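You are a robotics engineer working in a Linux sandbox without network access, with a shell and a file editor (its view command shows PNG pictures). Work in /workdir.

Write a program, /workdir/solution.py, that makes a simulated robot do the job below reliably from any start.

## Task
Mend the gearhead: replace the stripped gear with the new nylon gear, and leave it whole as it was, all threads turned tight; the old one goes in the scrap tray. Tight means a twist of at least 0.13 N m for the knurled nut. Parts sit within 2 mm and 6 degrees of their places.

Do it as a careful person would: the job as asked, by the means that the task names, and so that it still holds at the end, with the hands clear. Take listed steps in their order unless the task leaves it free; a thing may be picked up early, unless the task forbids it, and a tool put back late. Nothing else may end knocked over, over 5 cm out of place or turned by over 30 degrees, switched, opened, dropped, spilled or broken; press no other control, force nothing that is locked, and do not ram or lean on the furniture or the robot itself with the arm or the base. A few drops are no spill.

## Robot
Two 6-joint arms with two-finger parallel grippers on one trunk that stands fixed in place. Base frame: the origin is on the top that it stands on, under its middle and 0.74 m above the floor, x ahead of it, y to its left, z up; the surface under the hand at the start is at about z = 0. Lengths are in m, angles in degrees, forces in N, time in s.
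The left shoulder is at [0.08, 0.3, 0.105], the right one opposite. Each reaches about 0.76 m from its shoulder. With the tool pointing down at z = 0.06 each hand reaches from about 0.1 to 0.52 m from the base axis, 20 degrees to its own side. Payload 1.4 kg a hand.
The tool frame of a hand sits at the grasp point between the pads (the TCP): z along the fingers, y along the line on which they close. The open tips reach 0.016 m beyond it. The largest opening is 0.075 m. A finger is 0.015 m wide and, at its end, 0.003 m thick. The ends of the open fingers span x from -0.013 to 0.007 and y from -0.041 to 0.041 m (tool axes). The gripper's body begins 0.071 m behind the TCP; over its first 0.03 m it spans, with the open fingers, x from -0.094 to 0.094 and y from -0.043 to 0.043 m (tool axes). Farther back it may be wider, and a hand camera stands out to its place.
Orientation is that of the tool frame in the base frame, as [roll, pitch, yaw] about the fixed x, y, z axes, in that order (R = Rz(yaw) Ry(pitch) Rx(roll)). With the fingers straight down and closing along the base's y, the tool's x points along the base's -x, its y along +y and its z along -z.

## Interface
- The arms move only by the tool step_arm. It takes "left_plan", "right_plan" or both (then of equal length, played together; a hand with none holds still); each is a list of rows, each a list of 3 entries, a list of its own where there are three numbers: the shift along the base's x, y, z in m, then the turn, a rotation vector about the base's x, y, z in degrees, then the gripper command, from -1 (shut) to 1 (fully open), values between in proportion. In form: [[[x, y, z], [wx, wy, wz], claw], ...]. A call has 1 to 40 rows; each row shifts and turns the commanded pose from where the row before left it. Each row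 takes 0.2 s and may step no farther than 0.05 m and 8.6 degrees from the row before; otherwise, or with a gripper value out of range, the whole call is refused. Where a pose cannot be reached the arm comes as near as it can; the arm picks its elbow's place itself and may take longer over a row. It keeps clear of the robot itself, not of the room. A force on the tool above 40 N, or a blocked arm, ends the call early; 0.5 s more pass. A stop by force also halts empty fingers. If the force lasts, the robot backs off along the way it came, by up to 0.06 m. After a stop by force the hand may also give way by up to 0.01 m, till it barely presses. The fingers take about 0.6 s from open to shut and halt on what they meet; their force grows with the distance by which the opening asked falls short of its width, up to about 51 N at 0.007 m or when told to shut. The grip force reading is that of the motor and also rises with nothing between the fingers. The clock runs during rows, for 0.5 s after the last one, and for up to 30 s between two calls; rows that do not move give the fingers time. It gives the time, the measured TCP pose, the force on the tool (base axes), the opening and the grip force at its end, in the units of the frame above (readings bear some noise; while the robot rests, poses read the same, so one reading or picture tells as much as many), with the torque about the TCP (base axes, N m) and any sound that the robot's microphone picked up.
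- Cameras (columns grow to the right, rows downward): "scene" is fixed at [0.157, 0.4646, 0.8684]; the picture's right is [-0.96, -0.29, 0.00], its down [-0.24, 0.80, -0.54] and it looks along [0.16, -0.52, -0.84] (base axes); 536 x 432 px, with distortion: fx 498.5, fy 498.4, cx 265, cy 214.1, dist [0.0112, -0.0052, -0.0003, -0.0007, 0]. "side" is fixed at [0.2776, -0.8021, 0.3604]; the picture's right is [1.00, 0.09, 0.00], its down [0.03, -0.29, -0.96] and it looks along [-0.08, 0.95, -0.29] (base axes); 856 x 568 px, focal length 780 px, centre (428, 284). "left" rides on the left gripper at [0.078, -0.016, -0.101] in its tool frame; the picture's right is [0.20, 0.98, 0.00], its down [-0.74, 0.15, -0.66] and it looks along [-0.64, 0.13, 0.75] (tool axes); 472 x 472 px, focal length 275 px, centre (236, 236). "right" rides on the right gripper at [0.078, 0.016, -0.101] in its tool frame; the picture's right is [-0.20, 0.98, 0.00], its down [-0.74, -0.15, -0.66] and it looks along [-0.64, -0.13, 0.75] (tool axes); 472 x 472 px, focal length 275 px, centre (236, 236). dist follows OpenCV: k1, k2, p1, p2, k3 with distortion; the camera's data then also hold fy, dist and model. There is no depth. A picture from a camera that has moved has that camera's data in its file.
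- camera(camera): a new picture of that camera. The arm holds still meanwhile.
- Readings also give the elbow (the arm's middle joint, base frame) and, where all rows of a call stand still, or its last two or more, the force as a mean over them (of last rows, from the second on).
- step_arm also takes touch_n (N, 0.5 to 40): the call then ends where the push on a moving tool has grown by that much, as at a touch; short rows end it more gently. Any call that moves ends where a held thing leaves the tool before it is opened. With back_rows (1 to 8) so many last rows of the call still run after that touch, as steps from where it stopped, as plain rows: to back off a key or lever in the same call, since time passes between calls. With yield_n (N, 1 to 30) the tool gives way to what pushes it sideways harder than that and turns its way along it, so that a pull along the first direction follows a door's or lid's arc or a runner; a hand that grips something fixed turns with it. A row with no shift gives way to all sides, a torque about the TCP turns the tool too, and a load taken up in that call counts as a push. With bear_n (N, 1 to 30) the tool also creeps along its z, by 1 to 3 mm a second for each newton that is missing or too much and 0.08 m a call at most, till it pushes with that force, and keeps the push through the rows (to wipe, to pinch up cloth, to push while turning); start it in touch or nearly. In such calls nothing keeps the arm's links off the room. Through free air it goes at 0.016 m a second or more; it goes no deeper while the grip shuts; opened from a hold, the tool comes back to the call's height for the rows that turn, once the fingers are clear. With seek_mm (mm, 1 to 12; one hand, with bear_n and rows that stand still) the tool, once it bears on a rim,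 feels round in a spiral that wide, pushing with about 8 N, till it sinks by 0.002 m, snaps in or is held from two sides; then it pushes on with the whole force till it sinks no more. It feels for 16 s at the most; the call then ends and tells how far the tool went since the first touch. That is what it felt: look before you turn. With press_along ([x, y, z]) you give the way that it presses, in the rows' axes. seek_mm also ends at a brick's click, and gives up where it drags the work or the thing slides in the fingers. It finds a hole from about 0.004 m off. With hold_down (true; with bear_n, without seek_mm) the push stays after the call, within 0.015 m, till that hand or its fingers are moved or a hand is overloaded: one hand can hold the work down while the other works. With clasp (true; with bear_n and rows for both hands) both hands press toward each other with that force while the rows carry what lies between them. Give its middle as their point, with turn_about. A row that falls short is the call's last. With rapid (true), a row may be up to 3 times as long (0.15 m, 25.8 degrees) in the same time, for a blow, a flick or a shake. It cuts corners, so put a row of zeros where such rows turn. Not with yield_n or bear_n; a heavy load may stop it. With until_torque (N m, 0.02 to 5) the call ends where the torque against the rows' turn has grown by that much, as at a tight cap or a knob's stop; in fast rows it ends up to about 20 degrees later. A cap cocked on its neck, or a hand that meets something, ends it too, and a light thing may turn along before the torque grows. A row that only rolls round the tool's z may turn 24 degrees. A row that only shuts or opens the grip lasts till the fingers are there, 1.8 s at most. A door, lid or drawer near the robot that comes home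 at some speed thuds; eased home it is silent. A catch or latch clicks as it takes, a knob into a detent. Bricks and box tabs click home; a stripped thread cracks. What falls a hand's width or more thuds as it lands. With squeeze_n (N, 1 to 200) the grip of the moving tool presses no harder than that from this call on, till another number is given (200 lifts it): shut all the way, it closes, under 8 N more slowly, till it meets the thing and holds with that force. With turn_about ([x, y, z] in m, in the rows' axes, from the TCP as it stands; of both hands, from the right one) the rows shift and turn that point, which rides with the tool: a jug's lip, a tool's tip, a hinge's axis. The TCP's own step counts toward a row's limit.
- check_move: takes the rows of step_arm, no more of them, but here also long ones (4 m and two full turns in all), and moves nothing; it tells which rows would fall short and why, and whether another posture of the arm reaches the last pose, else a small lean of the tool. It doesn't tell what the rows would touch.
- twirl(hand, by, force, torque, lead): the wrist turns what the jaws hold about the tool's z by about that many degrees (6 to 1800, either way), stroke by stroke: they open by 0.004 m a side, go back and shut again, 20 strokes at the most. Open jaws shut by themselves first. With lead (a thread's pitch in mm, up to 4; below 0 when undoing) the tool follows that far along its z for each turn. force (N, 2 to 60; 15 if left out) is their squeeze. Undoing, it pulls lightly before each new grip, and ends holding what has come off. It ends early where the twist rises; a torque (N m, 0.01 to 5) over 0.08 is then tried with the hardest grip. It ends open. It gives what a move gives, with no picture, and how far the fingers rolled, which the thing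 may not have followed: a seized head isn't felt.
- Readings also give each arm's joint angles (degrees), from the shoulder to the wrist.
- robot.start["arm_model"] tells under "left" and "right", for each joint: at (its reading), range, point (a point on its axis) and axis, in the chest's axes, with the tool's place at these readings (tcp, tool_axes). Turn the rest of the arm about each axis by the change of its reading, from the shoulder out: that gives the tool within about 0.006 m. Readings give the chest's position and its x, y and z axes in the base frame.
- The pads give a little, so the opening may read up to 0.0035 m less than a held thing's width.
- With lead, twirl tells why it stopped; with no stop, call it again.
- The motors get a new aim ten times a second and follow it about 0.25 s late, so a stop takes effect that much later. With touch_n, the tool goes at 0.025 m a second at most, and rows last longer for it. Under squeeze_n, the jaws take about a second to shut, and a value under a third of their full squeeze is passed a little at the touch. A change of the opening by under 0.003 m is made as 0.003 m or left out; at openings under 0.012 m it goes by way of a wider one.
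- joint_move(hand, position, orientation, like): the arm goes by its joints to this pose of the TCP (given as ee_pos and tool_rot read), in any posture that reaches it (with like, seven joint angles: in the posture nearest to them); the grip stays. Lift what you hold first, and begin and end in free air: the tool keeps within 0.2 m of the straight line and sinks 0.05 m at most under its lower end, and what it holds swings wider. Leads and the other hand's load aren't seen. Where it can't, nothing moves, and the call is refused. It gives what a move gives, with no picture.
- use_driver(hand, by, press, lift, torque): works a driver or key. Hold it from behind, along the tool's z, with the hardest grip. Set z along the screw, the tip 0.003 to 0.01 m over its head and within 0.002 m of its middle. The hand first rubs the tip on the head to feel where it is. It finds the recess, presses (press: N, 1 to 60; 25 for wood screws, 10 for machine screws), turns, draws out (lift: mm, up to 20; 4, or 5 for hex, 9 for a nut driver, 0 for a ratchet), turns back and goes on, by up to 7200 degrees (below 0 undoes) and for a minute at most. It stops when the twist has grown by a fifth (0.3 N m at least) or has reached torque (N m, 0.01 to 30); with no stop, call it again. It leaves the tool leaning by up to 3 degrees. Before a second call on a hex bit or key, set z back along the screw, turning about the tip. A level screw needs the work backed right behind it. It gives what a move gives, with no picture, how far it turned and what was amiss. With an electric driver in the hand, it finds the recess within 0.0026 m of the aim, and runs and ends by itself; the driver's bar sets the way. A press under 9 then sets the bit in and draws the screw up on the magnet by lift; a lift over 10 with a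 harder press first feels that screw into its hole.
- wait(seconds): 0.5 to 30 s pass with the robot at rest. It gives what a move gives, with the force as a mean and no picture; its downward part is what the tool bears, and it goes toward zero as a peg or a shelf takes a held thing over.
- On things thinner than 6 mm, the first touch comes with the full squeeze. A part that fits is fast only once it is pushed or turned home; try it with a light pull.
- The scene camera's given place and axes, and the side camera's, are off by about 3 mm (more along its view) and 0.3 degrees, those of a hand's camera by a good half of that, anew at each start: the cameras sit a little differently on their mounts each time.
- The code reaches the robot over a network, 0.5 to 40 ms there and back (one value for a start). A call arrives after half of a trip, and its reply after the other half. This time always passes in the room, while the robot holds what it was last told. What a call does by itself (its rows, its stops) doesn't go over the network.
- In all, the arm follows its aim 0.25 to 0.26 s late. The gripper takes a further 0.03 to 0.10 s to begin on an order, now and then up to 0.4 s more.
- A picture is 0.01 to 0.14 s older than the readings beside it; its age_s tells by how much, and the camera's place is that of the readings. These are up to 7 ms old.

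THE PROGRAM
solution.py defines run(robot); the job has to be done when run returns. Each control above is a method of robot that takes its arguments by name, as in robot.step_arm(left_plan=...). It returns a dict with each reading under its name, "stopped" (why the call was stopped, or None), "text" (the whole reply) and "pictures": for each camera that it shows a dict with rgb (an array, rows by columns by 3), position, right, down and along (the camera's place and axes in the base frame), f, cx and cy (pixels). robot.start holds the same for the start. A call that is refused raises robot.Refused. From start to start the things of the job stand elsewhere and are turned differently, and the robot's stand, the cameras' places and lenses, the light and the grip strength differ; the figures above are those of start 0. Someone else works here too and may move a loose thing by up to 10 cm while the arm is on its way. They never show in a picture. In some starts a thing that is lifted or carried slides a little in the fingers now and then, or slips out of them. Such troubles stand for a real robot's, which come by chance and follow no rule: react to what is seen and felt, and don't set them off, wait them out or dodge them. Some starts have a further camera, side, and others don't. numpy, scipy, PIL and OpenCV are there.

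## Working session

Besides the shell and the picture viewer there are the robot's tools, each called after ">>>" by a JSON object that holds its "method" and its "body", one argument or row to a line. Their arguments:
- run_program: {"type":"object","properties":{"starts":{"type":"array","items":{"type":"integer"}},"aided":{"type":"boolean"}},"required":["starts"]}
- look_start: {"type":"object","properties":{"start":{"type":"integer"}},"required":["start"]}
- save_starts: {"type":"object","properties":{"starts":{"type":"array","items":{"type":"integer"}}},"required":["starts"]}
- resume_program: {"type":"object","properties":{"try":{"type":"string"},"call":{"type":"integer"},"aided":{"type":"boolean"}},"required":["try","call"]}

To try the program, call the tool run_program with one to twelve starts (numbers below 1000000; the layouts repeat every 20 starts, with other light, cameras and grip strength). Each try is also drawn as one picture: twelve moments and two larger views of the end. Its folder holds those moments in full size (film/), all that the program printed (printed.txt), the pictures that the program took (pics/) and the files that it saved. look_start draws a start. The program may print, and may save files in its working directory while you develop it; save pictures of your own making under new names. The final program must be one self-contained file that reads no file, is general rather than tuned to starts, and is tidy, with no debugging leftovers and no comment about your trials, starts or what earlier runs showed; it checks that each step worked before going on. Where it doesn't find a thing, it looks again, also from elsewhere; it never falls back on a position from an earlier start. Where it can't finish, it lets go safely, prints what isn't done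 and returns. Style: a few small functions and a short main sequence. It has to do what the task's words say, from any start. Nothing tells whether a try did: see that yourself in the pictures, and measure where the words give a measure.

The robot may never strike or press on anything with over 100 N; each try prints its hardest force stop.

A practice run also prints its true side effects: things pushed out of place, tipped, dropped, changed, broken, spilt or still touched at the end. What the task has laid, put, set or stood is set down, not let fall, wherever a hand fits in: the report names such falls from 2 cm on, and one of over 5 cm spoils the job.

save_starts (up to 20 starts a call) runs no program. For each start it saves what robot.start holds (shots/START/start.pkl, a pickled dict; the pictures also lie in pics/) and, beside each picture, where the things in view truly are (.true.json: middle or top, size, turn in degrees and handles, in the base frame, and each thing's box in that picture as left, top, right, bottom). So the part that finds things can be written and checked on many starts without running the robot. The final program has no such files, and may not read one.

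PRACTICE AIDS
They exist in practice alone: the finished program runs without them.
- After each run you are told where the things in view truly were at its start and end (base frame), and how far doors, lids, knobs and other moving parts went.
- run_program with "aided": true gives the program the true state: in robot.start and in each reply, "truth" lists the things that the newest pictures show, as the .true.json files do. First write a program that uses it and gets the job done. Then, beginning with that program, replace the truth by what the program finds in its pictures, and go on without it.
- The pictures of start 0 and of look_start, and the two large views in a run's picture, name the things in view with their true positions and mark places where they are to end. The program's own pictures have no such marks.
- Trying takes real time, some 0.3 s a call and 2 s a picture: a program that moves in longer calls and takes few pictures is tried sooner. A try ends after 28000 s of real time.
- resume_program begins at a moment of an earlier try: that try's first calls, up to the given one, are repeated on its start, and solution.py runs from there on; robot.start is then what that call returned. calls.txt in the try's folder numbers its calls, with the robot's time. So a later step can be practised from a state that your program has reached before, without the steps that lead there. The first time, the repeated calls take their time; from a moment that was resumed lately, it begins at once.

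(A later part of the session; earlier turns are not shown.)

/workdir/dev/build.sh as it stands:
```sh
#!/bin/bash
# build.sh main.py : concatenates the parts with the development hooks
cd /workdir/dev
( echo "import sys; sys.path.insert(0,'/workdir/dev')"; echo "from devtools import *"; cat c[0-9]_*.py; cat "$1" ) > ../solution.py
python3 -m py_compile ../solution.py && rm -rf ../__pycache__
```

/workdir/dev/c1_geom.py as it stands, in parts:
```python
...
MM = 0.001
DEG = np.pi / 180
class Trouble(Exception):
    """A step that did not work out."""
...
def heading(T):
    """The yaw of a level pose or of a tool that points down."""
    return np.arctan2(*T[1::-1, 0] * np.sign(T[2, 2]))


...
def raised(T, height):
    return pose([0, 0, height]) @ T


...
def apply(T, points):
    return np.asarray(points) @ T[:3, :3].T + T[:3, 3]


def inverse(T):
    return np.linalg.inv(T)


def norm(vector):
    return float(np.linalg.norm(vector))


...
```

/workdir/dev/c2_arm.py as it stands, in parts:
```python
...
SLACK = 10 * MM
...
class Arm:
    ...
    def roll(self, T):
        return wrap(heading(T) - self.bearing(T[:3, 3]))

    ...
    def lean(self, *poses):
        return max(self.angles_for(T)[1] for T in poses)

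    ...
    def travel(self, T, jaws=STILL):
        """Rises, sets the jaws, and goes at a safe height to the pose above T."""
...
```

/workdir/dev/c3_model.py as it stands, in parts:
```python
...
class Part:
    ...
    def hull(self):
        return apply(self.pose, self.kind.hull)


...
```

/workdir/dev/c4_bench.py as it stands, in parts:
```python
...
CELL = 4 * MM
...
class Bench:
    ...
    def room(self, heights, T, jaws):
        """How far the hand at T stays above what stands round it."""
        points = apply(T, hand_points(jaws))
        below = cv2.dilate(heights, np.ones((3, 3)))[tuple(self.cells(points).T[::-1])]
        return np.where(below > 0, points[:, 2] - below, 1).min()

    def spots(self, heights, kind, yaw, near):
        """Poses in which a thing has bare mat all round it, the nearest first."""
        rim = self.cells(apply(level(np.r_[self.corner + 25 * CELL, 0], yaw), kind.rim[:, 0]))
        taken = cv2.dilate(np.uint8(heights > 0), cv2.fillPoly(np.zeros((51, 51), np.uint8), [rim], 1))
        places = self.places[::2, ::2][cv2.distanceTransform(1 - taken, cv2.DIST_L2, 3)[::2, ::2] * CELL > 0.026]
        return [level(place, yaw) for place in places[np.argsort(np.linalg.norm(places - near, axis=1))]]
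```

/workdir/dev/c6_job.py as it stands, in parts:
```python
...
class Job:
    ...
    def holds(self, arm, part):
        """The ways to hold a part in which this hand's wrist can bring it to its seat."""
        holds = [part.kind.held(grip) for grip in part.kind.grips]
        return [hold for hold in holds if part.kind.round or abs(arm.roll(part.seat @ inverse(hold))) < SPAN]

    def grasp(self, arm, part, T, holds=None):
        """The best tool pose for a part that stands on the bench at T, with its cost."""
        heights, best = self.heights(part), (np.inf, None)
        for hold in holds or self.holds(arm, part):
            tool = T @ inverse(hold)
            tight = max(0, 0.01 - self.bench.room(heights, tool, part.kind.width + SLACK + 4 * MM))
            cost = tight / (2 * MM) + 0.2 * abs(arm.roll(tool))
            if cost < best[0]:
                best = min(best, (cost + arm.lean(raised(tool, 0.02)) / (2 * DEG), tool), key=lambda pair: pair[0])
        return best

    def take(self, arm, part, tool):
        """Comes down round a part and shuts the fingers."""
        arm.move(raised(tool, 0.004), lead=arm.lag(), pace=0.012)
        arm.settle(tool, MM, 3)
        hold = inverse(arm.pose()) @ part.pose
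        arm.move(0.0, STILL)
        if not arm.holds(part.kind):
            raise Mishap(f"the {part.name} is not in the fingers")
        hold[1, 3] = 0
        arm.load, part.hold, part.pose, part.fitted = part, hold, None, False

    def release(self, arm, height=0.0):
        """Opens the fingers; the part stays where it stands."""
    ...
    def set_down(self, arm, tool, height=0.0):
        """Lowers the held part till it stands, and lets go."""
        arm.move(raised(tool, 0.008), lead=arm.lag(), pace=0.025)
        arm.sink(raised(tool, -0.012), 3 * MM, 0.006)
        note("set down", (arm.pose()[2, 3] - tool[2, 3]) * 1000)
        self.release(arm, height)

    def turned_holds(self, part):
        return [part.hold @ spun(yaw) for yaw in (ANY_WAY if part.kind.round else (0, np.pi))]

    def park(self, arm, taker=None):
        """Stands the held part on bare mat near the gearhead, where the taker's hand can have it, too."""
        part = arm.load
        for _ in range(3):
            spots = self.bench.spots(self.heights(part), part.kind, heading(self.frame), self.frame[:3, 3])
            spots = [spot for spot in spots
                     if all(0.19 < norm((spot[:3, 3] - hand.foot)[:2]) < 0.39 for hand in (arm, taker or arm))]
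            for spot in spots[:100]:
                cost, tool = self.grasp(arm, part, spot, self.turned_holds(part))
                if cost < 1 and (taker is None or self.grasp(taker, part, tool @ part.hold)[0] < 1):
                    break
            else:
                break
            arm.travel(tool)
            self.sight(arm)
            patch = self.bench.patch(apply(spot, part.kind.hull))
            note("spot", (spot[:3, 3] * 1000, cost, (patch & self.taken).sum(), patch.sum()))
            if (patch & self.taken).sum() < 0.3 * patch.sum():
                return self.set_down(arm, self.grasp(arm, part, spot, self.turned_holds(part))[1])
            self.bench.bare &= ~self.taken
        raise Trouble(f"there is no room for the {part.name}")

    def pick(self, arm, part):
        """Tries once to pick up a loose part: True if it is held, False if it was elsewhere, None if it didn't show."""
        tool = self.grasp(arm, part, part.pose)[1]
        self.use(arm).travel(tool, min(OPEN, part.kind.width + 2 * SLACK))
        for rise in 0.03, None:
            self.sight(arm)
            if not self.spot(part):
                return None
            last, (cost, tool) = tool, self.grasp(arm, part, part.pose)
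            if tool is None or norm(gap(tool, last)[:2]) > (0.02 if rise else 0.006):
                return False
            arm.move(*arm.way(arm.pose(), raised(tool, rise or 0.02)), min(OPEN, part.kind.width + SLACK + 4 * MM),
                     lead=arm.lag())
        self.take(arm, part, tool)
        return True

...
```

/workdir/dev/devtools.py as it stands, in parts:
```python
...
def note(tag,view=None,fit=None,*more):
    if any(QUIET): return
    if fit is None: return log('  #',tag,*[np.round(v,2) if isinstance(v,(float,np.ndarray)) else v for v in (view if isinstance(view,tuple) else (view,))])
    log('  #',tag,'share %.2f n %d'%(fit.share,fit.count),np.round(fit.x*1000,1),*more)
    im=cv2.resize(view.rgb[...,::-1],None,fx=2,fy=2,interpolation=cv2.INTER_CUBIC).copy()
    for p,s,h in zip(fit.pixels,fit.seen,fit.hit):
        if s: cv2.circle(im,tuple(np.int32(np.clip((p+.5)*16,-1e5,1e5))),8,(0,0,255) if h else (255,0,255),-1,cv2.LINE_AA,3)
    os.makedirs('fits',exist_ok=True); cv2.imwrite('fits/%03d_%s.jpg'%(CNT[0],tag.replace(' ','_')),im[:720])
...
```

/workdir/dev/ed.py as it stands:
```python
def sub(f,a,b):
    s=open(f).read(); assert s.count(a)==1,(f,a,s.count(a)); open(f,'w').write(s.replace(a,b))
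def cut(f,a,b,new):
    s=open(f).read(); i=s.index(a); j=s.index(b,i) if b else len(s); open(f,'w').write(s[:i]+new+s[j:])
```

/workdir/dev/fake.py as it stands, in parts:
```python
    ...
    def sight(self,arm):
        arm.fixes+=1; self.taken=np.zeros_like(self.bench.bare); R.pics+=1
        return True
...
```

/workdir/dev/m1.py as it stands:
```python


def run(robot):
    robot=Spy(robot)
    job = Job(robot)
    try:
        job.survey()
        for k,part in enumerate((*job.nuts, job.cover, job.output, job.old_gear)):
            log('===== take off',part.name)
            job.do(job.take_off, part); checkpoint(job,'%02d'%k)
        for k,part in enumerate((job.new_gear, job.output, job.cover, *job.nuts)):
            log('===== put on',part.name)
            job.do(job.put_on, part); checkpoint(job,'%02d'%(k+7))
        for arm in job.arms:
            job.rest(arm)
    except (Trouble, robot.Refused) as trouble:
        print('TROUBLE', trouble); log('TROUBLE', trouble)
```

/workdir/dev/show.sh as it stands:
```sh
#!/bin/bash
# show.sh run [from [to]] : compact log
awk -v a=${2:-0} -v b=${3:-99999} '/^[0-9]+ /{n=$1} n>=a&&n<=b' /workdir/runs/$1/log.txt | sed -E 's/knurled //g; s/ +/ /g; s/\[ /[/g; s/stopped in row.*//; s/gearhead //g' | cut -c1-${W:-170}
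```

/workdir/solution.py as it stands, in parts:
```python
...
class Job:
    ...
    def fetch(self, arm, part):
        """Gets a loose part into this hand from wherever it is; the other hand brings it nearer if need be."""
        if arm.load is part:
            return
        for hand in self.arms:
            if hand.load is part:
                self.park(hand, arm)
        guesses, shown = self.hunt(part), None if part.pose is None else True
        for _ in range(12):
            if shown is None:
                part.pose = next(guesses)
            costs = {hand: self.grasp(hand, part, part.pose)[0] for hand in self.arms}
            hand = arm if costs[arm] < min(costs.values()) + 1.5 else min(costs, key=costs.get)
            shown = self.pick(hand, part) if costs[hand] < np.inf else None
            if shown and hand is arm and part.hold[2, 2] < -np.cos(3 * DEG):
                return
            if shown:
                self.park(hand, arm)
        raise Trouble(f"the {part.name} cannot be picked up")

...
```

View /workdir/pics/z1.png

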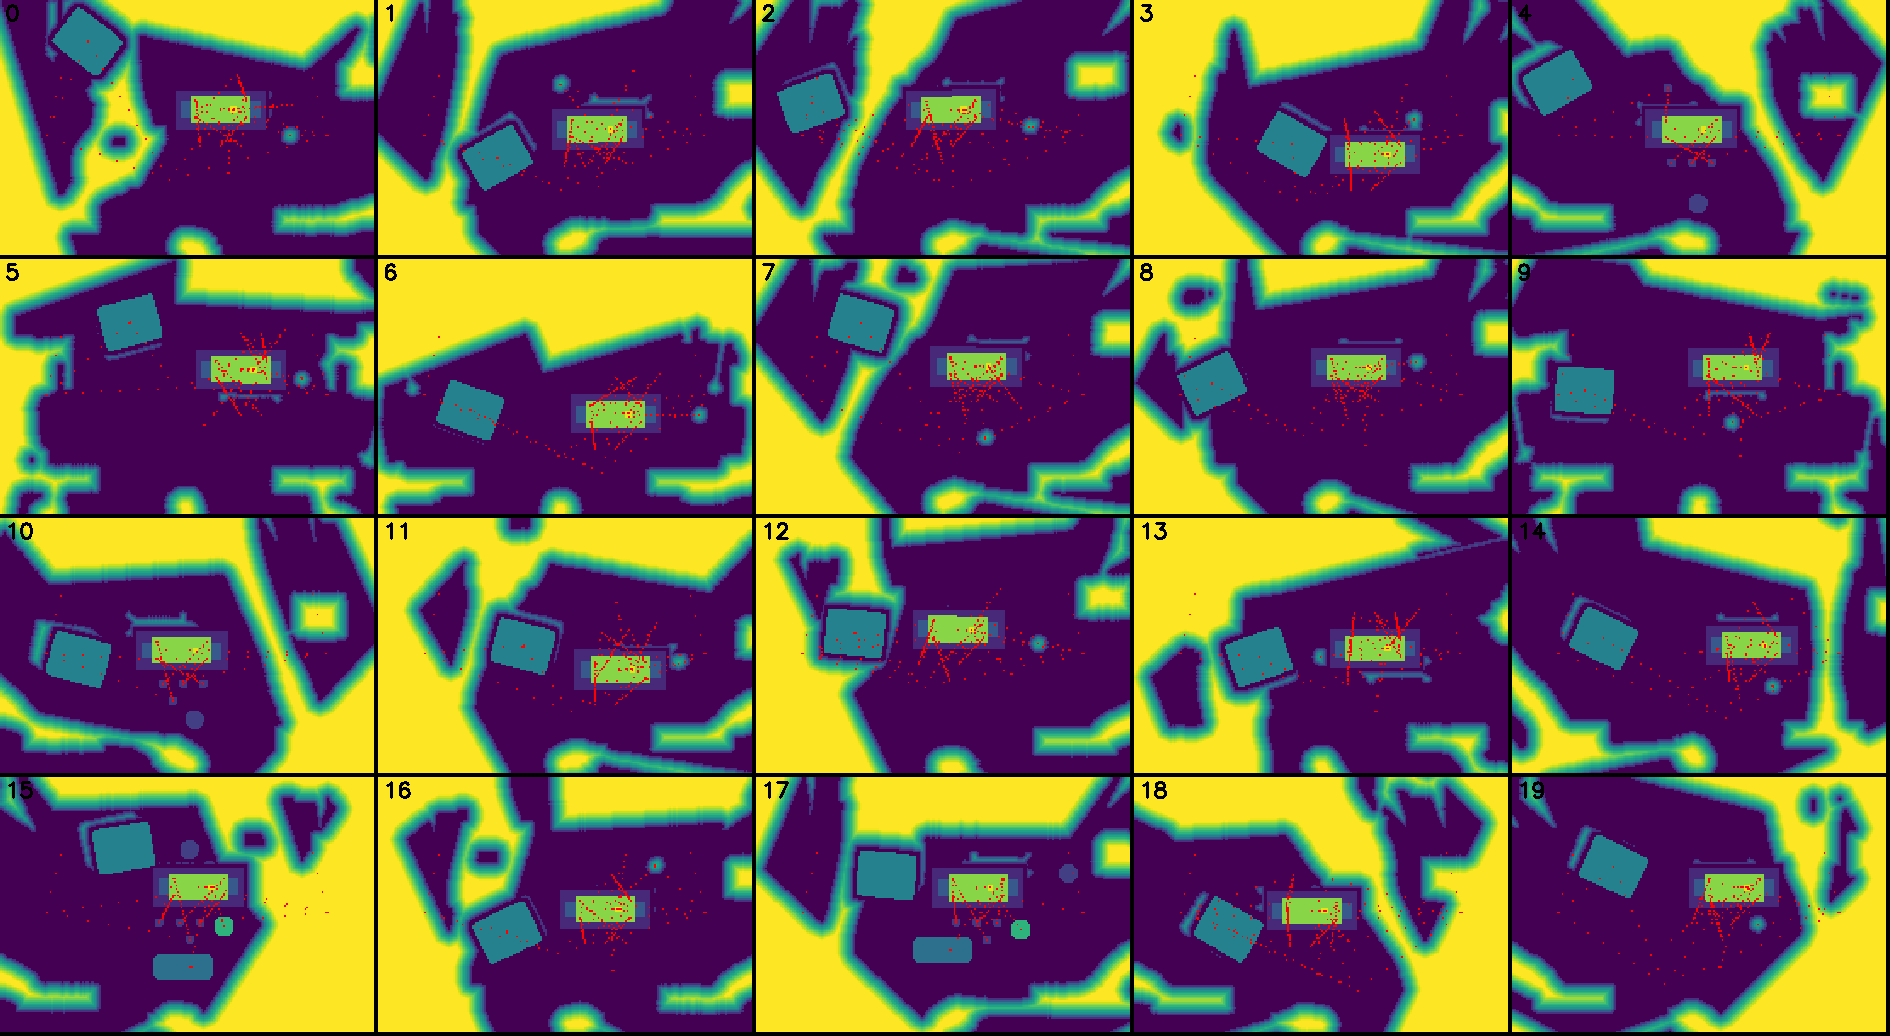

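```bash
cd /workdir/dev; python3 - <<'E'
from ed import *
f='c6_job.py'
cut(f,'    def grasp(self','    def take(self','''    def grasp(self, arm, part, T, holds=None, heights=None):
        """The best tool pose for a part that stands on the bench at T, with its cost."""
        heights, best = self.heights(part) if heights is None else heights, (np.inf, None)
        for hold in holds or self.holds(arm, part):
            tool = T @ inverse(hold)
            tight = max(0, 0.01 - self.bench.room(heights, tool, part.kind.width + SLACK + 4 * MM))
            cost = tight / (2 * MM) + 0.2 * abs(arm.roll(tool))
            if cost < best[0]:
                best = min(best, (cost + arm.lean(raised(tool, 0.02)) / (2 * DEG), tool), key=lambda pair: pair[0])
        return best

''')
cut(f,'    def park(self','    def pick(self','''    def free_spot(self, arm, taker):
        """A place on bare mat for the held part: on this hand's side, or where the taker's can have it, too."""
        part, hands = arm.load, {arm, taker or arm}
        heights, near = self.heights(part), self.frame[:3, 3] + [-0.05, 0.4 * sum(hand.foot[1] for hand in hands), 0]
        for margin, reach in (0.026, 0.39), (0.016, 0.43):
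            for spot in self.bench.spots(heights, part.kind, heading(self.frame), near, margin):
                if all(0.18 < norm((spot[:3, 3] - hand.foot)[:2]) < reach for hand in hands):
                    cost, tool = self.grasp(arm, part, spot, self.turned_holds(part), heights)
                    if cost < 1 and (taker is None or self.grasp(taker, part, tool @ part.hold, None, heights)[0] < 1):
                        return tool @ part.hold
        raise Trouble(f"there is no room for the {part.name}")

    def park(self, arm, taker=None):
        """Stands the held part on the mat, at a spot that still looks bare from close by."""
        part = arm.load
        for _ in range(4):
            spot = self.free_spot(arm, taker)
            arm.travel(spot @ inverse(part.hold))
            self.sight(arm)
            patch = self.bench.patch(apply(spot, part.kind.hull))
            note("spot", (spot[:3, 3] * 1000, (patch & self.taken).sum(), patch.sum()))
            if (patch & self.taken).sum() < 0.3 * patch.sum():
                return self.set_down(arm, spot @ inverse(part.hold))
            self.bench.bare &= ~self.taken
        raise Trouble(f"there is no room for the {part.name}")

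''')
f='c4_bench.py'
sub(f,'def spots(self, heights, kind, yaw, near):','def spots(self, heights, kind, yaw, near, margin):')
sub(f,'[::2, ::2] * CELL > 0.026]','[::2, ::2] * CELL > margin]')
E
./build.sh m1.py; time python3 fake.py 4 10 15 17 0 18
```

```text
4 sim 758 pics 68 lean 2 cpu 4.8 nut:r0 nut:r0 nut:l0 nut:l0 cov:r0 out:r0 str:r0 str:l0 >new:r0 >out:r0 >cov:r0 >nut:r0 >nut:r0 >nut:l0 >nut:l0
10 sim 776 pics 71 lean 2 cpu 5.0 nut:r0 nut:r0 nut:l0 nut:l0 cov:r0 out:r0 str:r0 str:l0 >new:r0 >out:r0 cov:l0 >cov:r0 >nut:r0 >nut:r0 >nut:l0 >nut:l0
15 sim 759 pics 68 lean 12 cpu 5.0 nut:r0 nut:r0 nut:l0 nut:l0 cov:r0 out:r0 str:r0 str:l0 >new:r0 >out:r0 >cov:r0 >nut:r0 >nut:r0 >nut:l0 >nut:l0
17 sim 752 pics 65 lean 2 cpu 7.9 nut:r0 nut:r0 nut:r0 nut:r0 cov:r0 out:r0 str:r0 str:l0 >new:r0 >out:r0 >cov:r0 >nut:r0 >nut:r0 >nut:r0 >nut:r0
0 sim 755 pics 65 lean 8 cpu 6.9 nut:r0 nut:r0 nut:r0 nut:r0 cov:r0 out:r0 str:r0 str:l0 >new:r0 >out:r0 >cov:r0 >nut:r0 >nut:r0 >nut:r0 >nut:r0
18 sim 754 pics 68 lean 2 cpu 5.1 nut:r0 nut:r0 nut:l0 nut:l0 cov:r0 out:r0 str:r0 str:l0 >new:r0 >out:r0 >cov:r0 >nut:r0 >nut:r0 >nut:l0 >nut:l0
real	0m35.278s
user	0m35.072s
sys	0m0.508s
```

```bash
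cd /workdir/dev; sed -e 's|            hand = arm if costs\[arm\]|            print(part.name,[round(c,2) for c in costs.values()],part.pose[:3,3].round(3),round(heading(part.pose)/DEG))\n&|' ../solution.py > /tmp/s.py; cp ../solution.py /tmp/s0.py; cp /tmp/s.py ../solution.py; python3 fake.py 10; cp /tmp/s0.py ../solution.py
```

```text
10 stripped gear [np.float64(0.03), np.float64(0.07)] [ 0.084 -0.088  0.   ] 0
new gear [np.float64(0.02), np.float64(0.02)] [ 0.105 -0.019  0.   ] 0
output gear [np.float64(0.01), np.float64(0.01)] [ 0.148 -0.128  0.   ] -30
cover [np.float64(4.8), np.float64(0.08)] [0.172 0.016 0.   ] 0
cover [np.float64(0.04), np.float64(0.07)] [0.132 0.088 0.   ] 0
nut [np.float64(0.02), np.float64(0.09)] [ 0.204 -0.128  0.   ] 45
nut [np.float64(0.05), np.float64(0.01)] [ 0.188 -0.08   0.   ] 75
nut [np.float64(0.25), np.float64(0.01)] [0.22  0.152 0.   ] -45
nut [np.float64(0.01), np.float64(0.07)] [0.188 0.112 0.   ] -75
sim 776 pics 71 lean 2 cpu 5.1 nut:r0 nut:r0 nut:l0 nut:l0 cov:r0 out:r0 str:r0 str:l0 >new:r0 >out:r0 cov:l0 >cov:r0 >nut:r0 >nut:r0 >nut:l0 >nut:l0
```

```bash
cd /workdir/dev; python3 - <<'E'
from ed import *
f='c6_job.py'
sub(f,'''        hold[1, 3] = 0
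''','''        hold[1, 3] = 0
        if not part.fitted:
            self.bench.bare |= self.bench.patch(part.hull())
''')
E
./build.sh m1.py
```

```text
(no output)
```

>>> {"method": "run_program", "body": {
  "starts": [20,24,35,26],
  "aided": true
}}

```text
start 20: the program ran to its end; ended at 900 s after 683 calls; force stops 0; side effects: none; picture: runs/013_start20/film.png
truly, at the start (base frame, m): gearhead cover middle [0.32, -0.08, 0.041], turned -90.0 degrees; new nylon gear middle [0.258, -0.239, 0.008], turned -179.0 degrees; output gear middle [0.32, -0.11, 0.051], turned -90.0 degrees; knurled nut middle [0.3, -0.021, 0.06], turned -90.0 degrees; knurled nut middle [0.34, -0.021, 0.06], turned -90.0 degrees; knurled nut middle [0.3, -0.139, 0.06], turned -90.0 degrees; knurled nut middle [0.339, -0.139, 0.06], turned -90.0 degrees; scrap top [0.481, 0.233, 0.004], turned -128.0 degrees; scrap tray middle [0.481, 0.233, 0.018], turned -128.0 degrees; parts tray middle [0.39, -0.41, 0.01], turned -90.0 degrees; gearhead leaflet middle [0.548, -0.09, 0.133], turned -102.0 degrees; taped stock carton middle [0.695, -0.53, 0.055], turned -94.0 degrees
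truly, at the end (base frame, m): gearhead cover middle [0.32, -0.08, 0.041], turned -90.0 degrees; new nylon gear middle [0.32, -0.079, 0.039], turned -103.0 degrees; output gear middle [0.32, -0.11, 0.051], turned -97.0 degrees; knurled nut middle [0.3, -0.021, 0.059], turned 90.0 degrees; knurled nut middle [0.34, -0.021, 0.059], turned 88.0 degrees; knurled nut middle [0.301, -0.139, 0.059], turned -65.0 degrees; knurled nut middle [0.339, -0.139, 0.059], turned 85.0 degrees; stripped gear middle [0.48, 0.232, 0.012], turned -55.0 degrees; scrap top [0.481, 0.233, 0.004], turned -128.0 degrees; parts tray middle [0.39, -0.41, 0.01], turned -90.0 degrees; scrap tray middle [0.481, 0.233, 0.018], turned -128.0 degrees; gearhead leaflet middle [0.548, -0.09, 0.133], turned -102.0 degrees

start 24: the program ran to its end; ended at 900 s after 683 calls; force stops 0; side effects: none; picture: runs/013_start24/film.png
truly, at the start (base frame, m): gearhead cover middle [0.27, 0.02, 0.041], turned -90.0 degrees; new nylon gear middle [0.093, 0.002, 0.008], turned 99.0 degrees; output gear middle [0.27, -0.01, 0.051], turned -90.0 degrees; knurled nut middle [0.25, 0.079, 0.06], turned -90.0 degrees; knurled nut middle [0.29, 0.079, 0.06], turned -90.0 degrees; knurled nut middle [0.25, -0.039, 0.06], turned -90.0 degrees; knurled nut middle [0.289, -0.039, 0.06], turned -90.0 degrees; scrap top [0.38, 0.342, 0.004], turned -61.0 degrees; scrap tray middle [0.38, 0.342, 0.018], turned -61.0 degrees; parts tray middle [0.34, -0.31, 0.01], turned -90.0 degrees; taped stock carton middle [0.645, -0.43, 0.055], turned -94.0 degrees; gearhead leaflet middle [0.573, -0.016, 0.133], turned -79.0 degrees
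truly, at the end (base frame, m): gearhead cover middle [0.27, 0.019, 0.041], turned -90.0 degrees; new nylon gear middle [0.27, 0.021, 0.039], turned 103.0 degrees; output gear middle [0.27, -0.01, 0.051], turned -96.0 degrees; knurled nut middle [0.251, 0.079, 0.059], turned 78.0 degrees; knurled nut middle [0.29, 0.079, 0.059], turned 86.0 degrees; knurled nut middle [0.251, -0.039, 0.059], turned -34.0 degrees; knurled nut middle [0.29, -0.039, 0.059], turned 80.0 degrees; stripped gear middle [0.379, 0.341, 0.012], turned -5.0 degrees; scrap top [0.38, 0.342, 0.004], turned -61.0 degrees; parts tray middle [0.34, -0.31, 0.01], turned -90.0 degrees; scrap tray middle [0.38, 0.342, 0.018], turned -61.0 degrees; taped stock carton middle [0.645, -0.43, 0.055], turned -94.0 degrees; gearhead leaflet middle [0.573, -0.016, 0.133], turned -79.0 degrees
The gearhead is not where it was seen; trying again

start 35: the program ran to its end; ended at 267 s after 174 calls; force stops 0; side effects: none; picture: runs/013_start35/film.png
truly, at the start (base frame, m): gearhead cover middle [0.32, -0.03, 0.041], turned -90.0 degrees; new nylon gear middle [0.406, -0.01, 0.008], turned -64.0 degrees; output gear middle [0.32, -0.06, 0.051], turned -90.0 degrees; knurled nut middle [0.3, 0.029, 0.06], turned -90.0 degrees; knurled nut middle [0.34, 0.029, 0.06], turned -90.0 degrees; knurled nut middle [0.3, -0.089, 0.06], turned -90.0 degrees; knurled nut middle [0.339, -0.089, 0.06], turned -90.0 degrees; scrap top [0.411, 0.149, 0.004], turned -77.0 degrees; parts tray middle [0.39, -0.36, 0.01], turned -90.0 degrees; scrap tray middle [0.411, 0.149, 0.018], turned -77.0 degrees; gearhead leaflet middle [0.599, 0.1, 0.133], turned -88.0 degrees; taped stock carton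 middle [0.695, -0.48, 0.055], turned -94.0 degrees
truly, at the end (base frame, m): gearhead cover middle [0.32, -0.03, 0.041], turned -90.0 degrees; new nylon gear middle [0.406, -0.01, 0.008], turned -64.0 degrees; output gear middle [0.32, -0.06, 0.051], turned -89.0 degrees; knurled nut middle [0.262, 0.104, 0.007], turned 101.0 degrees; knurled nut middle [0.34, 0.029, 0.06], turned -90.0 degrees; knurled nut middle [0.262, -0.165, 0.007], turned 54.0 degrees; knurled nut middle [0.236, -0.127, 0.007], turned 115.0 degrees; scrap tray middle [0.411, 0.149, 0.018], turned -77.0 degrees; parts tray middle [0.39, -0.36, 0.01], turned -90.0 degrees; gearhead leaflet middle [0.599, 0.1, 0.133], turned -88.0 degrees
The gearhead is not where it was seen; trying again
The gearhead is not where it was seen; trying again
The gearhead is not where it was seen; trying again
The gearhead is not where it was seen; trying again
The gearhead is not where it was seen; trying again
The gearhead is not where it was seen; trying again
TROUBLE the nut keeps going wrong

start 26: the program ran to its end; ended at 446 s after 288 calls; force stops 0; side effects: none; picture: runs/013_start26/film.png
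truly, at the start (base frame, m): gearhead cover middle [0.22, -0.13, 0.041], turned -90.0 degrees; new nylon gear middle [0.218, -0.327, 0.008], turned -65.0 degrees; output gear middle [0.22, -0.16, 0.051], turned -90.0 degrees; knurled nut middle [0.2, -0.071, 0.06], turned -90.0 degrees; knurled nut middle [0.24, -0.071, 0.06], turned -90.0 degrees; knurled nut middle [0.2, -0.189, 0.06], turned -90.0 degrees; knurled nut middle [0.239, -0.189, 0.06], turned -90.0 degrees; scrap top [0.227, 0.215, 0.004], turned -109.0 degrees; gearhead leaflet middle [0.467, -0.133, 0.133], turned -74.0 degrees; scrap tray middle [0.227, 0.215, 0.018], turned -109.0 degrees; parts tray middle [0.29, -0.46, 0.01], turned -90.0 degrees; taped stock carton middle [0.595, -0.58, 0.055], turned -94.0 degrees
truly, at the end (base frame, m): gearhead cover middle [0.104, -0.029, 0.017], turned -90.0 degrees; brass gear middle [0.22, -0.101, 0.031], turned -90.0 degrees; new nylon gear middle [0.218, -0.327, 0.008], turned -65.0 degrees; output gear middle [0.308, -0.197, 0.026], turned -165.0 degrees; knurled nut middle [0.294, -0.253, 0.007], turned 30.0 degrees; knurled nut middle [0.277, -0.317, 0.007], turned 28.0 degrees; knurled nut middle [0.253, -0.277, 0.007], turned 42.0 degrees; knurled nut middle [0.135, -0.133, 0.007], turned 123.0 degrees; stripped gear middle [0.333, -0.3, 0.008], turned -165.0 degrees; scrap top [0.227, 0.215, 0.004], turned -109.0 degrees; parts tray middle [0.29, -0.46, 0.01], turned -90.0 degrees; cross screwdriver middle [0.32, 0.806, 0.101], turned -90.0 degrees; gearhead leaflet middle [0.495, -0.117, 0.133], turned -80.0 degrees; scrap tray middle [0.227, 0.215, 0.018], turned -109.0 degrees; electric cross screwdriver middle [0.319, 0.893, 0.159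], turned -90.0 degrees; taped stock carton middle [0.595, -0.58, 0.055], turned -94.0 degrees
TROUBLE the scrap tray is not to be found
```

```bash
cd /workdir; for s in 20 24; do echo "#### $s"; W=150 dev/show.sh 013_start$s | grep -E "=====|MISHAP|TROUBLE|# (pull|tight|home|on stud|set down|miss|search|spot)|share 0\.[0-6]" | awk '{printf "%s%s", $0, (/=====/?"\n":" ;")}' | sed 's/=====/\n=====/g; s/ # //g' | cut -c1-900; done
```

```text
#### 20

===== take off nut
pull 0.44 ;pull 0.23 ;pull 12.58 ;spot [236. -184. 0.] 0 25 ;set down -2.59 ;
===== take off nut
pull 0.55 ;pull 0.14 ;pull 11.64 ;spot [316. -224. 0.] 0 24 ;set down 0.4 ;
===== take off nut
pull 0.22 ;pull 0.57 ;pull 11.34 ;spot [236. -136. 0.] 0 24 ;set down -0.82 ;
===== take off nut
pull 0.89 ;pull 0.73 ;pull 11.46 ;spot [316. -272. 0.] 0 25 ;set down 0.4 ;
===== take off cover
spot [172. -152. 0.] 0 513 ;set down -0.32 ;
===== take off output gear
spot [372. -232. 0.] 0 109 ;set down -0.15 ;
===== take off stripped gear
spot [228. -48. 0.] 0 101 ;set down 1.35 ;search stripped gear 0.02 0.9995002 ;search stripped gear 0.02 0.9995002 ;locate share 0.00 n 0 [0. 0. 0. 0. 0. 0.] ;search scrap tray 0.02 0.99964297 ;set down -1.24 ;
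===== put on new gear
search new gear 0.02 0.9995002 ;locate share 0.66 n 71 [-0.2 -0.1 0.1 -0.1 0.8 -0.1] ;search new gear 0.02 0.9995002 ;miss [-0.23 -0.2 18.61 -0. 0.32 0.24] ;home [-0.07 0.15 0.09 0.06 -0.1 0.01] ;
===== put on output gear
search output gear 0.02 0.9995002 ;search output gear 0.02 0.9994739 ;miss [0.14 -1.3 15.48 -0.77 0.05 -0.11] ;miss [0.21 -0.52 13.34 -0.49 -0.28 -0.15] ;locate share 0.68 n 160 [-0.1 -0.1 0. -0.6 -0. -0.2] ;home [-0.07 1.46 -0.63 0.67 -0.05 0.33] ;
===== put on cover
search cover 0.02 0.99966675 ;search cover 0.02 0.99966675 ;miss [0.97 0.75 38.68 0.08 -0.15 0.15] ;miss [0.75 -0. 36.93 -0.04 0.09 -0.19] ;locate share 0.69 n 64 [0.2 -0. 0. 0.1 -0.7 0.3] ;miss [0.25 -0.16 37.14 -0.01 0.1 -0.11] ;locate share 0.68 n 63 [-0. -0. 0. -0.2 0.3 0.1] ;miss [-0.76 -0.29 36.27 0.04 0.42 0.01] ;miss [0.2 0.44 38.8 0.29 -0.07 -0.24] ;miss [-0.54 -0.44 37.56 -0.08 0.02 0.03] ;home [0.28 -0.35 0.9 0.05 -0.46 -0.18] ;
===== put on nut
search nut 0.02 0.9993754 ;search nut 0.02 0.9993754 ;hold share 0.58 n 14 [-0. 0. 0.1 -0.1 4.3 0. ] [0.583 -0.02 21.394] [-0.524 0.098] ;hold share 0.58 n 14 [-0. 0. 0.1 -0.1 4.3 0. ] [0.583 -0.02 21.394] [-0.524 0.098] ;miss [0.86 1.2 8.42 0.05 -0.22 0.02] ;miss [0.73 0.99 6.91 0.08 -0.37 0.18] ;miss [-0.52 1.51 6.98 0.3 -0.14 -0.21] ;on stud [0.87 -0.91 5.63] ;pull 0.4 ;tight 2067.9 2.29 ;
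===== put on nut
search nut 0.02 0.9993754 ;search nut 0.02 0.9993754 ;miss [-2.16 2.04 7.56 0.2 0.03 0.34] ;miss [2.04 -1.13 10.78 0.04 0.03 -0.03] ;hold share 0.62 n 15 [-0. 0. 0. 0.1 0.3 0. ] [-1.264 -0.001 21.244] [0.379 0.145] ;hold share 0.62 n 15 [-0. 0. 0. 0.1 0.3 0. ] [-1.264 -0.001 21.244] [0.379 0.145] ;miss [-0.17 0.43 7.29 -0.11 0.08 0.06] ;on stud [0.59 0.18 5.47] ;pull 0.97 ;tight 1936.92 2.16 ;
===== put on nut
search nut 0.02 0.9993754 ;search nut 0.02 0.9993754 ;miss [-0.67 -0.93 5.73 -0.29 0.41 0.22] ;locate share 0.12 n 23 [0.1 0. -0. 0. -0.4 0.2] ;miss [1.5 -0.01 10.45 0.28 -0.07 0.09] ;miss [-0.5 -0.1 6.78 0.08 0.09 -0.15] ;on stud [-0.45 0.48 2.38] ;pull 0.42 ;tight 1921.63 2.26 ;
===== put on nut
search nut 0.02 0.9993754 ;search nut 0.02 0.9993754 ;miss [-1.47 0.65 6.96 -0.1 0.07 0.22] ;hold share 0.62 n 15 [0.1 -0. -0.1 -0.6 -0.8 0. ] [-0.748 -0.121 21.917] [-0.231 0.253] ;hold share 0.62 n 15 [0.1 -0. -0.1 -0.6 -0.8 0. ] [-0.748 -0.121 21.917] [-0.231 0.253] ;miss [-0.08 0.84 7.54 0.06 -0.02 0.1 ] ;miss [1.14 -0.45 9.46 -0.12 -0.19 0.04] ;on stud [0.28 -0.53 6.4 ] ;pull 0.77 ;tight 1920.51 2.22 ;
#### 24

===== take off nut
pull 0.3 ;pull 0.66 ;pull 11.61 ;hold share 0.67 n 16 [0.2 -0.1 0. -0.8 -0.8 0. ] [-0.967 -0.089 23.501] [0.043 -0.044] ;spot [204. -112. 0.] 0 23 ;set down -2.28 ;
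===== take off nut
pull 0.21 ;pull 0.56 ;pull 10.5 ;spot [252. -120. 0.] 0 25 ;set down -1.75 ;
===== take off nut
pull 0.79 ;pull 0.06 ;pull 10.97 ;spot [220. 168. 0.] 0 25 ;set down -0.53 ;
===== take off nut
pull 0.04 ;pull 0.65 ;pull 11.01 ;spot [188. 128. 0.] 0 24 ;set down -2.67 ;
===== take off cover
spot [140. -104. 0.] 0 513 ;set down 0.49 ;
===== take off output gear
spot [220. -176. 0.] 0 109 ;set down -1.28 ;
===== take off stripped gear
locate share 0.59 n 169 [1. 0.8 -0.3 6.3 -4.2 -0.6] ;MISHAP the is not where it was seen ;locate share 0.68 n 211 [0.3 -0.1 -0. 0.1 -0.9 -0.3] ;locate share 0.67 n 197 [0.5 0.3 -0.1 2.7 -2.3 -0.5] ;spot [172. 24. 0.] 0 97 ;set down -0.13 ;search stripped gear 0.02 0.9995002 ;search stripped gear 0.02 0 ;search stripped gear 0.13 0.9995002 ;search stripped gear 0.02 0.9995002 ;search stripped gear 0.02 0.9995002 ;locate share 0.00 n 0 [0. 0. 0. 0. 0. 0.] ;search scrap tray 0.02 0.99967754 ;set down 2.06 ;
===== put on new gear
search new gear 0.02 0.9995002 ;locate share 0.68 n 67 [0.1 0.1 0.2 0.7 -0.1 -0.1] ;search new gear 0.02 0.9995002 ;miss [0.55 -0.19 17. -0.1 0.05 -0.23] ;miss [0.11 0.45 18.12 0.04 -0.02 0.02] ;miss [-0.26 0.04 19.61 0.14 -0.14 0.02] ;home [-0.1 0.38 -0.08 0.87 -0.44 0.04] ;
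===== put on output gear
search output gear 0.02 0.9995002 ;search output gear 0.02 0.9994739 ;miss [-0.38 -0.57 13.69 -0.41 0.16 0.11] ;home [-0.03 0.37 -0.29 0.49 -0.33 -0.19] ;
===== put on cover
search cover 0.02 0.99966675 ;search cover 0.02 0.99966675 ;miss [0.08 0.08 38.87 -0.11 0.07 0.05] ;miss [0.28 -0.38 37.33 0.17 -0.09 0.02] ;miss [0.56 -0.19 39.58 0.04 0.01 -0.16] ;home [-0.22 0.38 0.77 0.19 -0.43 -0.05] ;
===== put on nut
search nut 0.02 0.9993754 ;search nut 0.02 0.9993754 ;hold share 0.67 n 16 [0.1 -0.1 -0.1 -0.4 -2.3 -0. ] [-2.163 -0.151 23.125] [0.199 0.026] ;locate share 0.30 n 76 [-0.1 -0.3 -0.1 -1.2 0.8 -0.2] ;miss [0.18 -0.73 6.67 -0.39 0.31 0.12] ;locate share 0.30 n 76 [-0.2 -0.4 -0.1 -2.2 1.3 -0.2] ;miss [0.34 0.92 9.57 0.2 -0.15 -0.01] ;locate share 0.33 n 84 [-0.3 -0.6 -0.2 -3.2 1.9 -0.3] ;miss [-1.3 0.58 6.89 0.12 0.07 -0.01] ;on stud [0.26 0.39 3.59] ;pull 0.6 ;tight 2056.01 2.57 ;
===== put on nut
search nut 0.02 0.9993754 ;search nut 0.02 0.9993754 ;miss [0.04 1.43 6.7 0.11 -0.54 0.09] ;miss [-1.73 -0.21 7.28 -0.09 0.59 0.21] ;miss [2.61 0.32 11.25 0.06 -0.42 -0.32] ;on stud [-0.08 0.23 4.89] ;pull 0.45 ;tight 1914.23 2.12 ;
===== put on nut
search nut 0.02 0.9993754 ;search nut 0.02 0.9993754 ;miss [-0.32 -1.71 8.49 -0.39 0.07 -0.17] ;miss [0.21 -0.03 5.13 -0.25 -0.04 -0.19] ;hold share 0.67 n 16 [-0.1 0. -0.2 0.2 -4.3 -0. ] [-2.01 0.097 24.413] [-0.52 0.098] ;miss [1.01 3. 7.43 0.49 -0.09 0.16] ;on stud [-0.3 0.14 4.07] ;pull 0.54 ;tight 1925.57 2.17 ;
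===== put on nut
search nut 0.02 0.9993754 ;search nut 0.02 0.9993754 ;locate share 0.65 n 133 [-0.5 0.2 -0.3 1.3 1.7 -1.4] ;miss [0.17 1.66 6.47 -0.03 0.45 0.32] ;hold share 0.64 n 16 [-0.2 0.1 -0.2 0.6 -1.7 -0. ] [-2.133 0.207 21.853] [-0.36 0.02] ;hold share 0.64 n 16 [-0.2 0.1 -0.2 0.6 -1.7 -0. ] [-2.133 0.207 21.853] [-0.36 0.02] ;miss [0.43 0.06 8.69 0.12 -0.34 -0.2 ] ;on stud [-0.12 0.48 5.46] ;pull 0.64 ;tight 1923.04 2.29 ;
```

View /workdir/runs/013_start20/film.png

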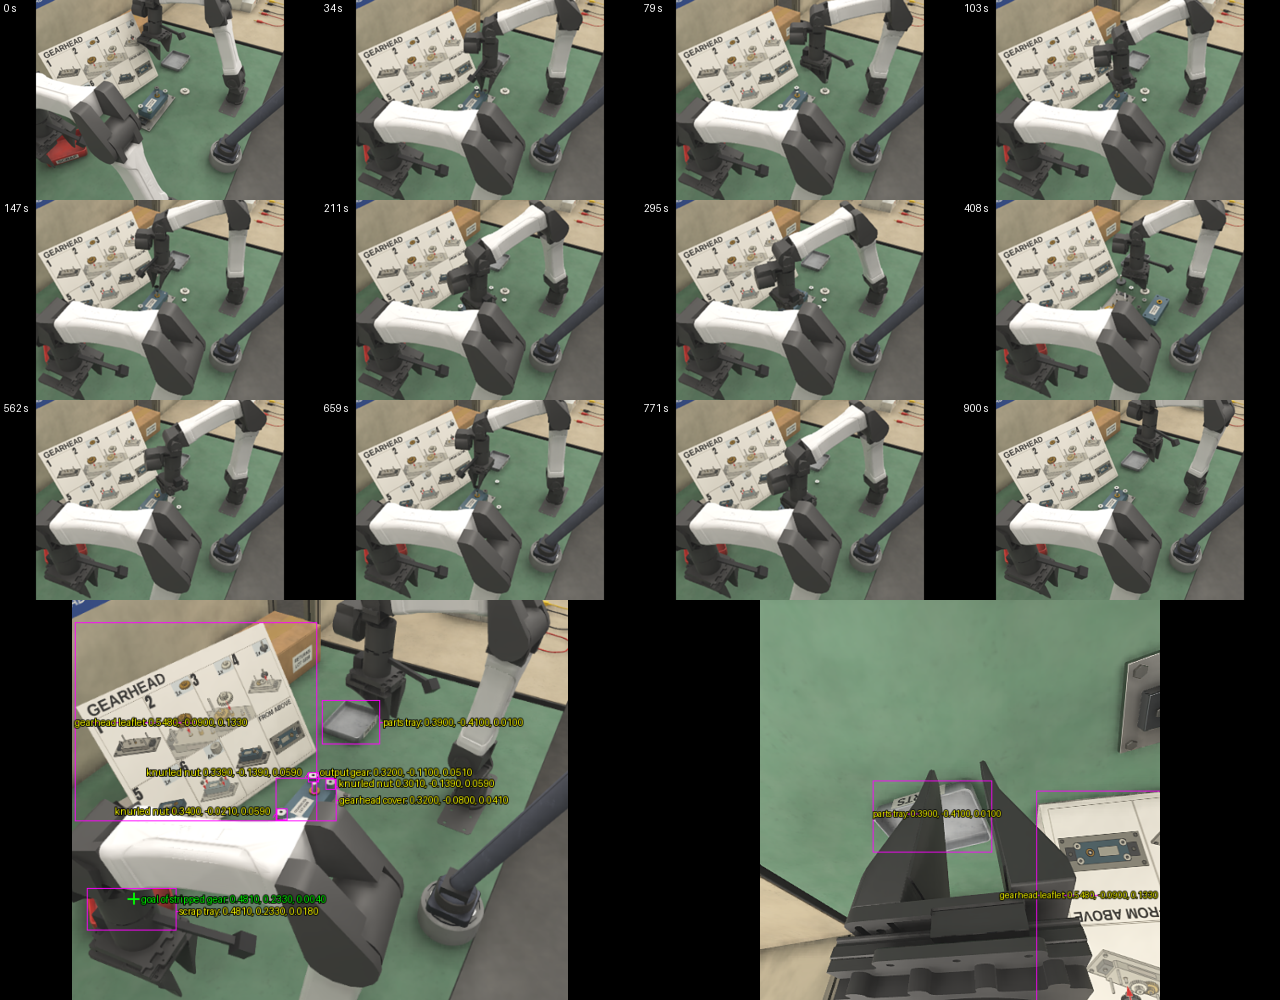

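```bash
cd /workdir; W=190 dev/show.sh 013_start35 130 174 | grep -vE "# (turn|pull)"; ls runs/013_start35/fits | tail -22
```

```text
130 step l n1 d[0.1 -0.2 -3. ] w[0.1 -0.1 0.3] g0.0 -> t240/589 [260.1 90.1 22.7] F [-0.1, 1.5, 0.3] Mz -0.04 o17.0 gf51 
 truth: nut [263, 104, 8] t0 y101
131 step l n1 d[-0.3 0.3 -3. ] w[0.2 0.1 0.3] g0.0 -> t240/591 [260.1 90.5 21.6] F [0.0, 0.0, 4.3] Mz -0.02 o17.0 gf51 
 truth: nut [262, 104, 7] t0 y101
132 step l n1 d[-0.1 0.3 -3. ] w[0.1 -0. 0.1] g0.0 -> t241/593 [259.5 89.6 21.4] F [-0.3, 1.7, 3.8] Mz -0.09 o17.0 gf51 
 truth: nut [262, 104, 7] t0 y102
133 step l n1 d[0.1 0.8 -3. ] w[0.1 -0. 0.1] g0.0 -> t242/595 [259.6 89.7 21.3] F [1.0, -0.8, 7.4] Mz 0.01 o17.0 gf51 
134 step l n1 d[0.5 -2.1 5.5] w[-0.4 0. -0.5] g0.0 -> t243/597 [260. 90. 21.7] F [0.9, -1.3, 1.9] Mz -0.05 o17.0 gf51 
 truth: nut [262, 104, 7] t0 y101
 # set down -0.3
135 step l n4 d[-0.4 0.5 30.1] w[0. -0. 0.] g27.5 -> t244/599 [258.2 90.7 45. ] F [-1.8, 1.6, -1.8] Mz -0.04 o26.9 gf0 
=== checkpoint 02 after call 135
===== take off nut
136 step l n11 d[76. -73.7 80.8] w[2.5 -7. -129.1] g27.5 -> t247/604 [334.5 15. 129.8] F [-3.2, 3.0, -2.3] Mz 0.06 o26.9 gf0 
137 camera left
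 # locate share 0.96 n 273 [-2. -1.3 0.9 0.6 1. -5.2]
 # at [17.97 56.47 127.57]
138 step l n1 d[1.5 2.5 -28.2] w[0.3 0.1 0.2] g27.5 -> t248/606 [335.6 17.4 102.4] F [-3.7, 2.7, -2.6] Mz -0.05 o26.9 gf0 
139 camera left
 # locate share 0.49 n 132 [0.1 -0.1 0. -0.8 -0.7 0.3]
 # at [17.14 58.57 100.14]
 # MISHAP the is not where it was seen
140 step l n1 d[0. 0. 0.] w[0. 0. 0.] g27.5 -> t249/609 [335.6 17.3 102.5] F [-0.25, 0.34, -0.34] Mz 0.02 o26.9 gf0 
141 step l n3 d[-1.5 -2. 27.2] w[-0.1 0.1 -0.2] g27.5 -> t250/610 [335.3 15.5 131.1] F [-1.12, 2.17, -0.72] Mz -0.02 o26.9 gf0 
142 camera left
 # locate share 0.06 n 17 [0.1 -0. 0. -0.1 -0.2 -0. ]
 # at [18.5 56.62 128.81]
143 step l n3 d[2.3 0.6 0.1] w[-0.1 -0.2 0.3] g27.5 -> t251/614 [336.8 16.5 128.9] F [0.3, -0.8, 0.3] Mz 0.03 o26.9 gf0 
144 camera left
 # locate share 0.49 n 139 [-0. 0. -0.1 0.5 0.4 -0.2]
 # at [18.31 57.48 126.56]
145 step l n1 d[1.2 1.4 -27.1] w[0. -0.1 0.4] g27.5 -> t252/616 [338.4 17.1 102.5] F [1.9, -3.8, 1.1] Mz 0.01 o26.9 gf0 
146 camera left
 # locate share 0.50 n 135 [0.8 -0.4 0.3 -3.9 -3.7 1.4]
 # at [19.93 58.1 100.16]
 # MISHAP the is not where it was seen
147 step l n1 d[0. 0. 0.] w[0. 0. 0.] g27.5 -> t252/619 [338.2 17.1 102.1] F [0.44, -0.94, 0.82] Mz 0.0 o26.9 gf0 
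148 step l n3 d[-0.7 -2.3 27.1] w[-0.1 0.2 -0.3] g27.5 -> t254/620 [338.3 15.3 130.4] F [-1.57, 2.34, -1.43] Mz 0.01 o26.9 gf0 
149 camera left
 # locate share 0.27 n 78 [-0.1 -0.1 -0.1 0. 0.3 -0.4]
 # at [21.3 56.19 128.03]
150 step l n3 d[-0.5 0.9 -0. ] w[0.1 -0.1 -0.1] g27.5 -> t255/623 [338.1 17.4 126.3] F [-1.0, 0.8, -1.6] Mz 0.01 o26.9 gf0 
151 camera left
 # locate share 0.47 n 133 [0. 0.2 -0. 1. 0.3 0.1]
 # at [20.16 58.06 124.14]
152 step l n1 d[-0.7 0.8 -24.6] w[-0.1 -0.2 -0. ] g27.5 -> t256/626 [335.9 17.9 102.9] F [3.2, -3.4, 1.1] Mz 0.01 o26.9 gf0 
153 camera left
 # locate share 0.39 n 106 [0.8 -0.5 0.5 -4.3 -4.2 1.2]
 # at [18.34 59.83 100.56]
 # MISHAP the is not where it was seen
154 step l n1 d[0. 0. 0.] w[0. 0. 0.] g27.5 -> t256/628 [335.9 18.6 102.2] F [1.19, -1.63, 0.59] Mz 0.0 o26.9 gf0 
155 step l n3 d[-0.8 0.5 24.5] w[0.3 0.5 0.1] g27.5 -> t257/630 [336.2 19.6 127.2] F [-0.73, 0.87, -0.88] Mz -0.02 o26.9 gf0 
156 camera left
 # locate share 0.08 n 22 [0. 0. 0. -0.1 -0. 0. ]
 # at [18.32 59.75 124.99]
157 step l n3 d[1.5 -1.2 0.1] w[-0.2 -0.3 -0. ] g27.5 -> t258/633 [337.3 18.7 128.7] F [-0.9, 1.1, 0.0] Mz 0.03 o26.9 gf0 
158 camera left
 # locate share 0.05 n 14 [0. 0. -0. -0. -0.1 0. ]
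 # at [19.31 58.74 126.41]
159 step l n1 d[0.2 0.1 -26.9] w[0.1 -0. -0. ] g27.5 -> t259/635 [338. 17.3 103.4] F [1.4, -3.4, 1.1] Mz 0.01 o26.9 gf0 
160 camera left
 # locate share 0.36 n 98 [0.5 -0. -0.3 -0.8 -1.3 1.4]
 # at [19.63 58.47 101.05]
 # MISHAP the is not where it was seen
161 step l n1 d[0. 0. 0.] w[0. 0. 0.] g27.5 -> t260/637 [338. 17.5 103. ] F [0.38, -0.54, 0.76] Mz 0.03 o26.9 gf0 
162 step l n3 d[-0.1 -0.5 26.9] w[-0.2 0.1 0. ] g27.5 -> t261/639 [337.6 17.2 128.9] F [-1.6, 1.77, -1.06] Mz 0.03 o26.9 gf0 
163 camera left
 # locate share 0.18 n 50 [-0. -0. -0. 0. 0.1 -0.2]
 # at [20.09 57.7 126.61]
164 step l n3 d[-0.1 0.4 0. ] w[0. -0.1 -0. ] g27.5 -> t262/642 [337.9 16.7 129.3] F [0.4, -0.3, 1.1] Mz 0.02 o26.9 gf0 
165 camera left
 # locate share 0.33 n 94 [0. 0.1 0. 0.3 0.1 0.1]
 # at [19.96 57.87 126.88]
166 step l n1 d[-0.5 0.9 -27.4] w[0.2 0.1 -0. ] g27.5 -> t263/644 [336.5 17.3 102. ] F [-0.5, -0.5, 0.4] Mz 0.0 o26.9 gf0 
167 camera left
 # locate share 0.33 n 88 [0.2 -0. 0.1 -0.8 -0.9 0.6]
 # at [18.95 59.22 99.71]
 # MISHAP the is not where it was seen
168 step l n1 d[0. 0. 0.] w[0. 0. 0.] g27.5 -> t264/646 [336.7 17.6 102. ] F [0.57, -0.84, 0.48] Mz 0.01 o26.9 gf0 
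169 step l n3 d[-0.1 -0.7 27.4] w[0.1 0. -0. ] g27.5 -> t265/648 [337.1 17.6 127.6] F [-2.01, 1.96, -1.41] Mz 0.03 o26.9 gf0 
170 camera left
 # locate share 0.29 n 81 [-0. -0. -0. 0. 0.2 -0. ]
 # at [19.67 58.1 125.43]
171 step l n3 d[0.6 -0.2 0.1] w[-0.3 -0.1 0.1] g27.5 -> t266/651 [337.6 17. 128.5] F [0.2, -0.8, 0.6] Mz 0.0 o26.9 gf0 
172 camera left
 # locate share 0.31 n 87 [-0.1 -0. -0. 0. 0.3 -0.1]
 # at [20.14 57.47 126.25]
173 step l n1 d[-0.7 1.4 -26.8] w[0. 0.2 0.1] g27.5 -> t267/653 [336.8 19.5 98.5] F [0.2, -0.8, 0.9] Mz 0.02 o26.9 gf0 
174 camera left
 # locate share 0.53 n 142 [0.9 -0.4 0.3 -3.7 -3.5 1.7]
 # at [18.47 60.7 96.37]
 # MISHAP the is not where it was seen
TROUBLE the nut keeps going wrong
096_locate.jpg
098_locate.jpg
100_locate.jpg
126_hold.jpg
126_locate.jpg
137_locate.jpg
139_locate.jpg
142_locate.jpg
144_locate.jpg
146_locate.jpg
149_locate.jpg
151_locate.jpg
153_locate.jpg
156_locate.jpg
158_locate.jpg
160_locate.jpg
163_locate.jpg
165_locate.jpg
167_locate.jpg
170_locate.jpg
172_locate.jpg
174_locate.jpg
```

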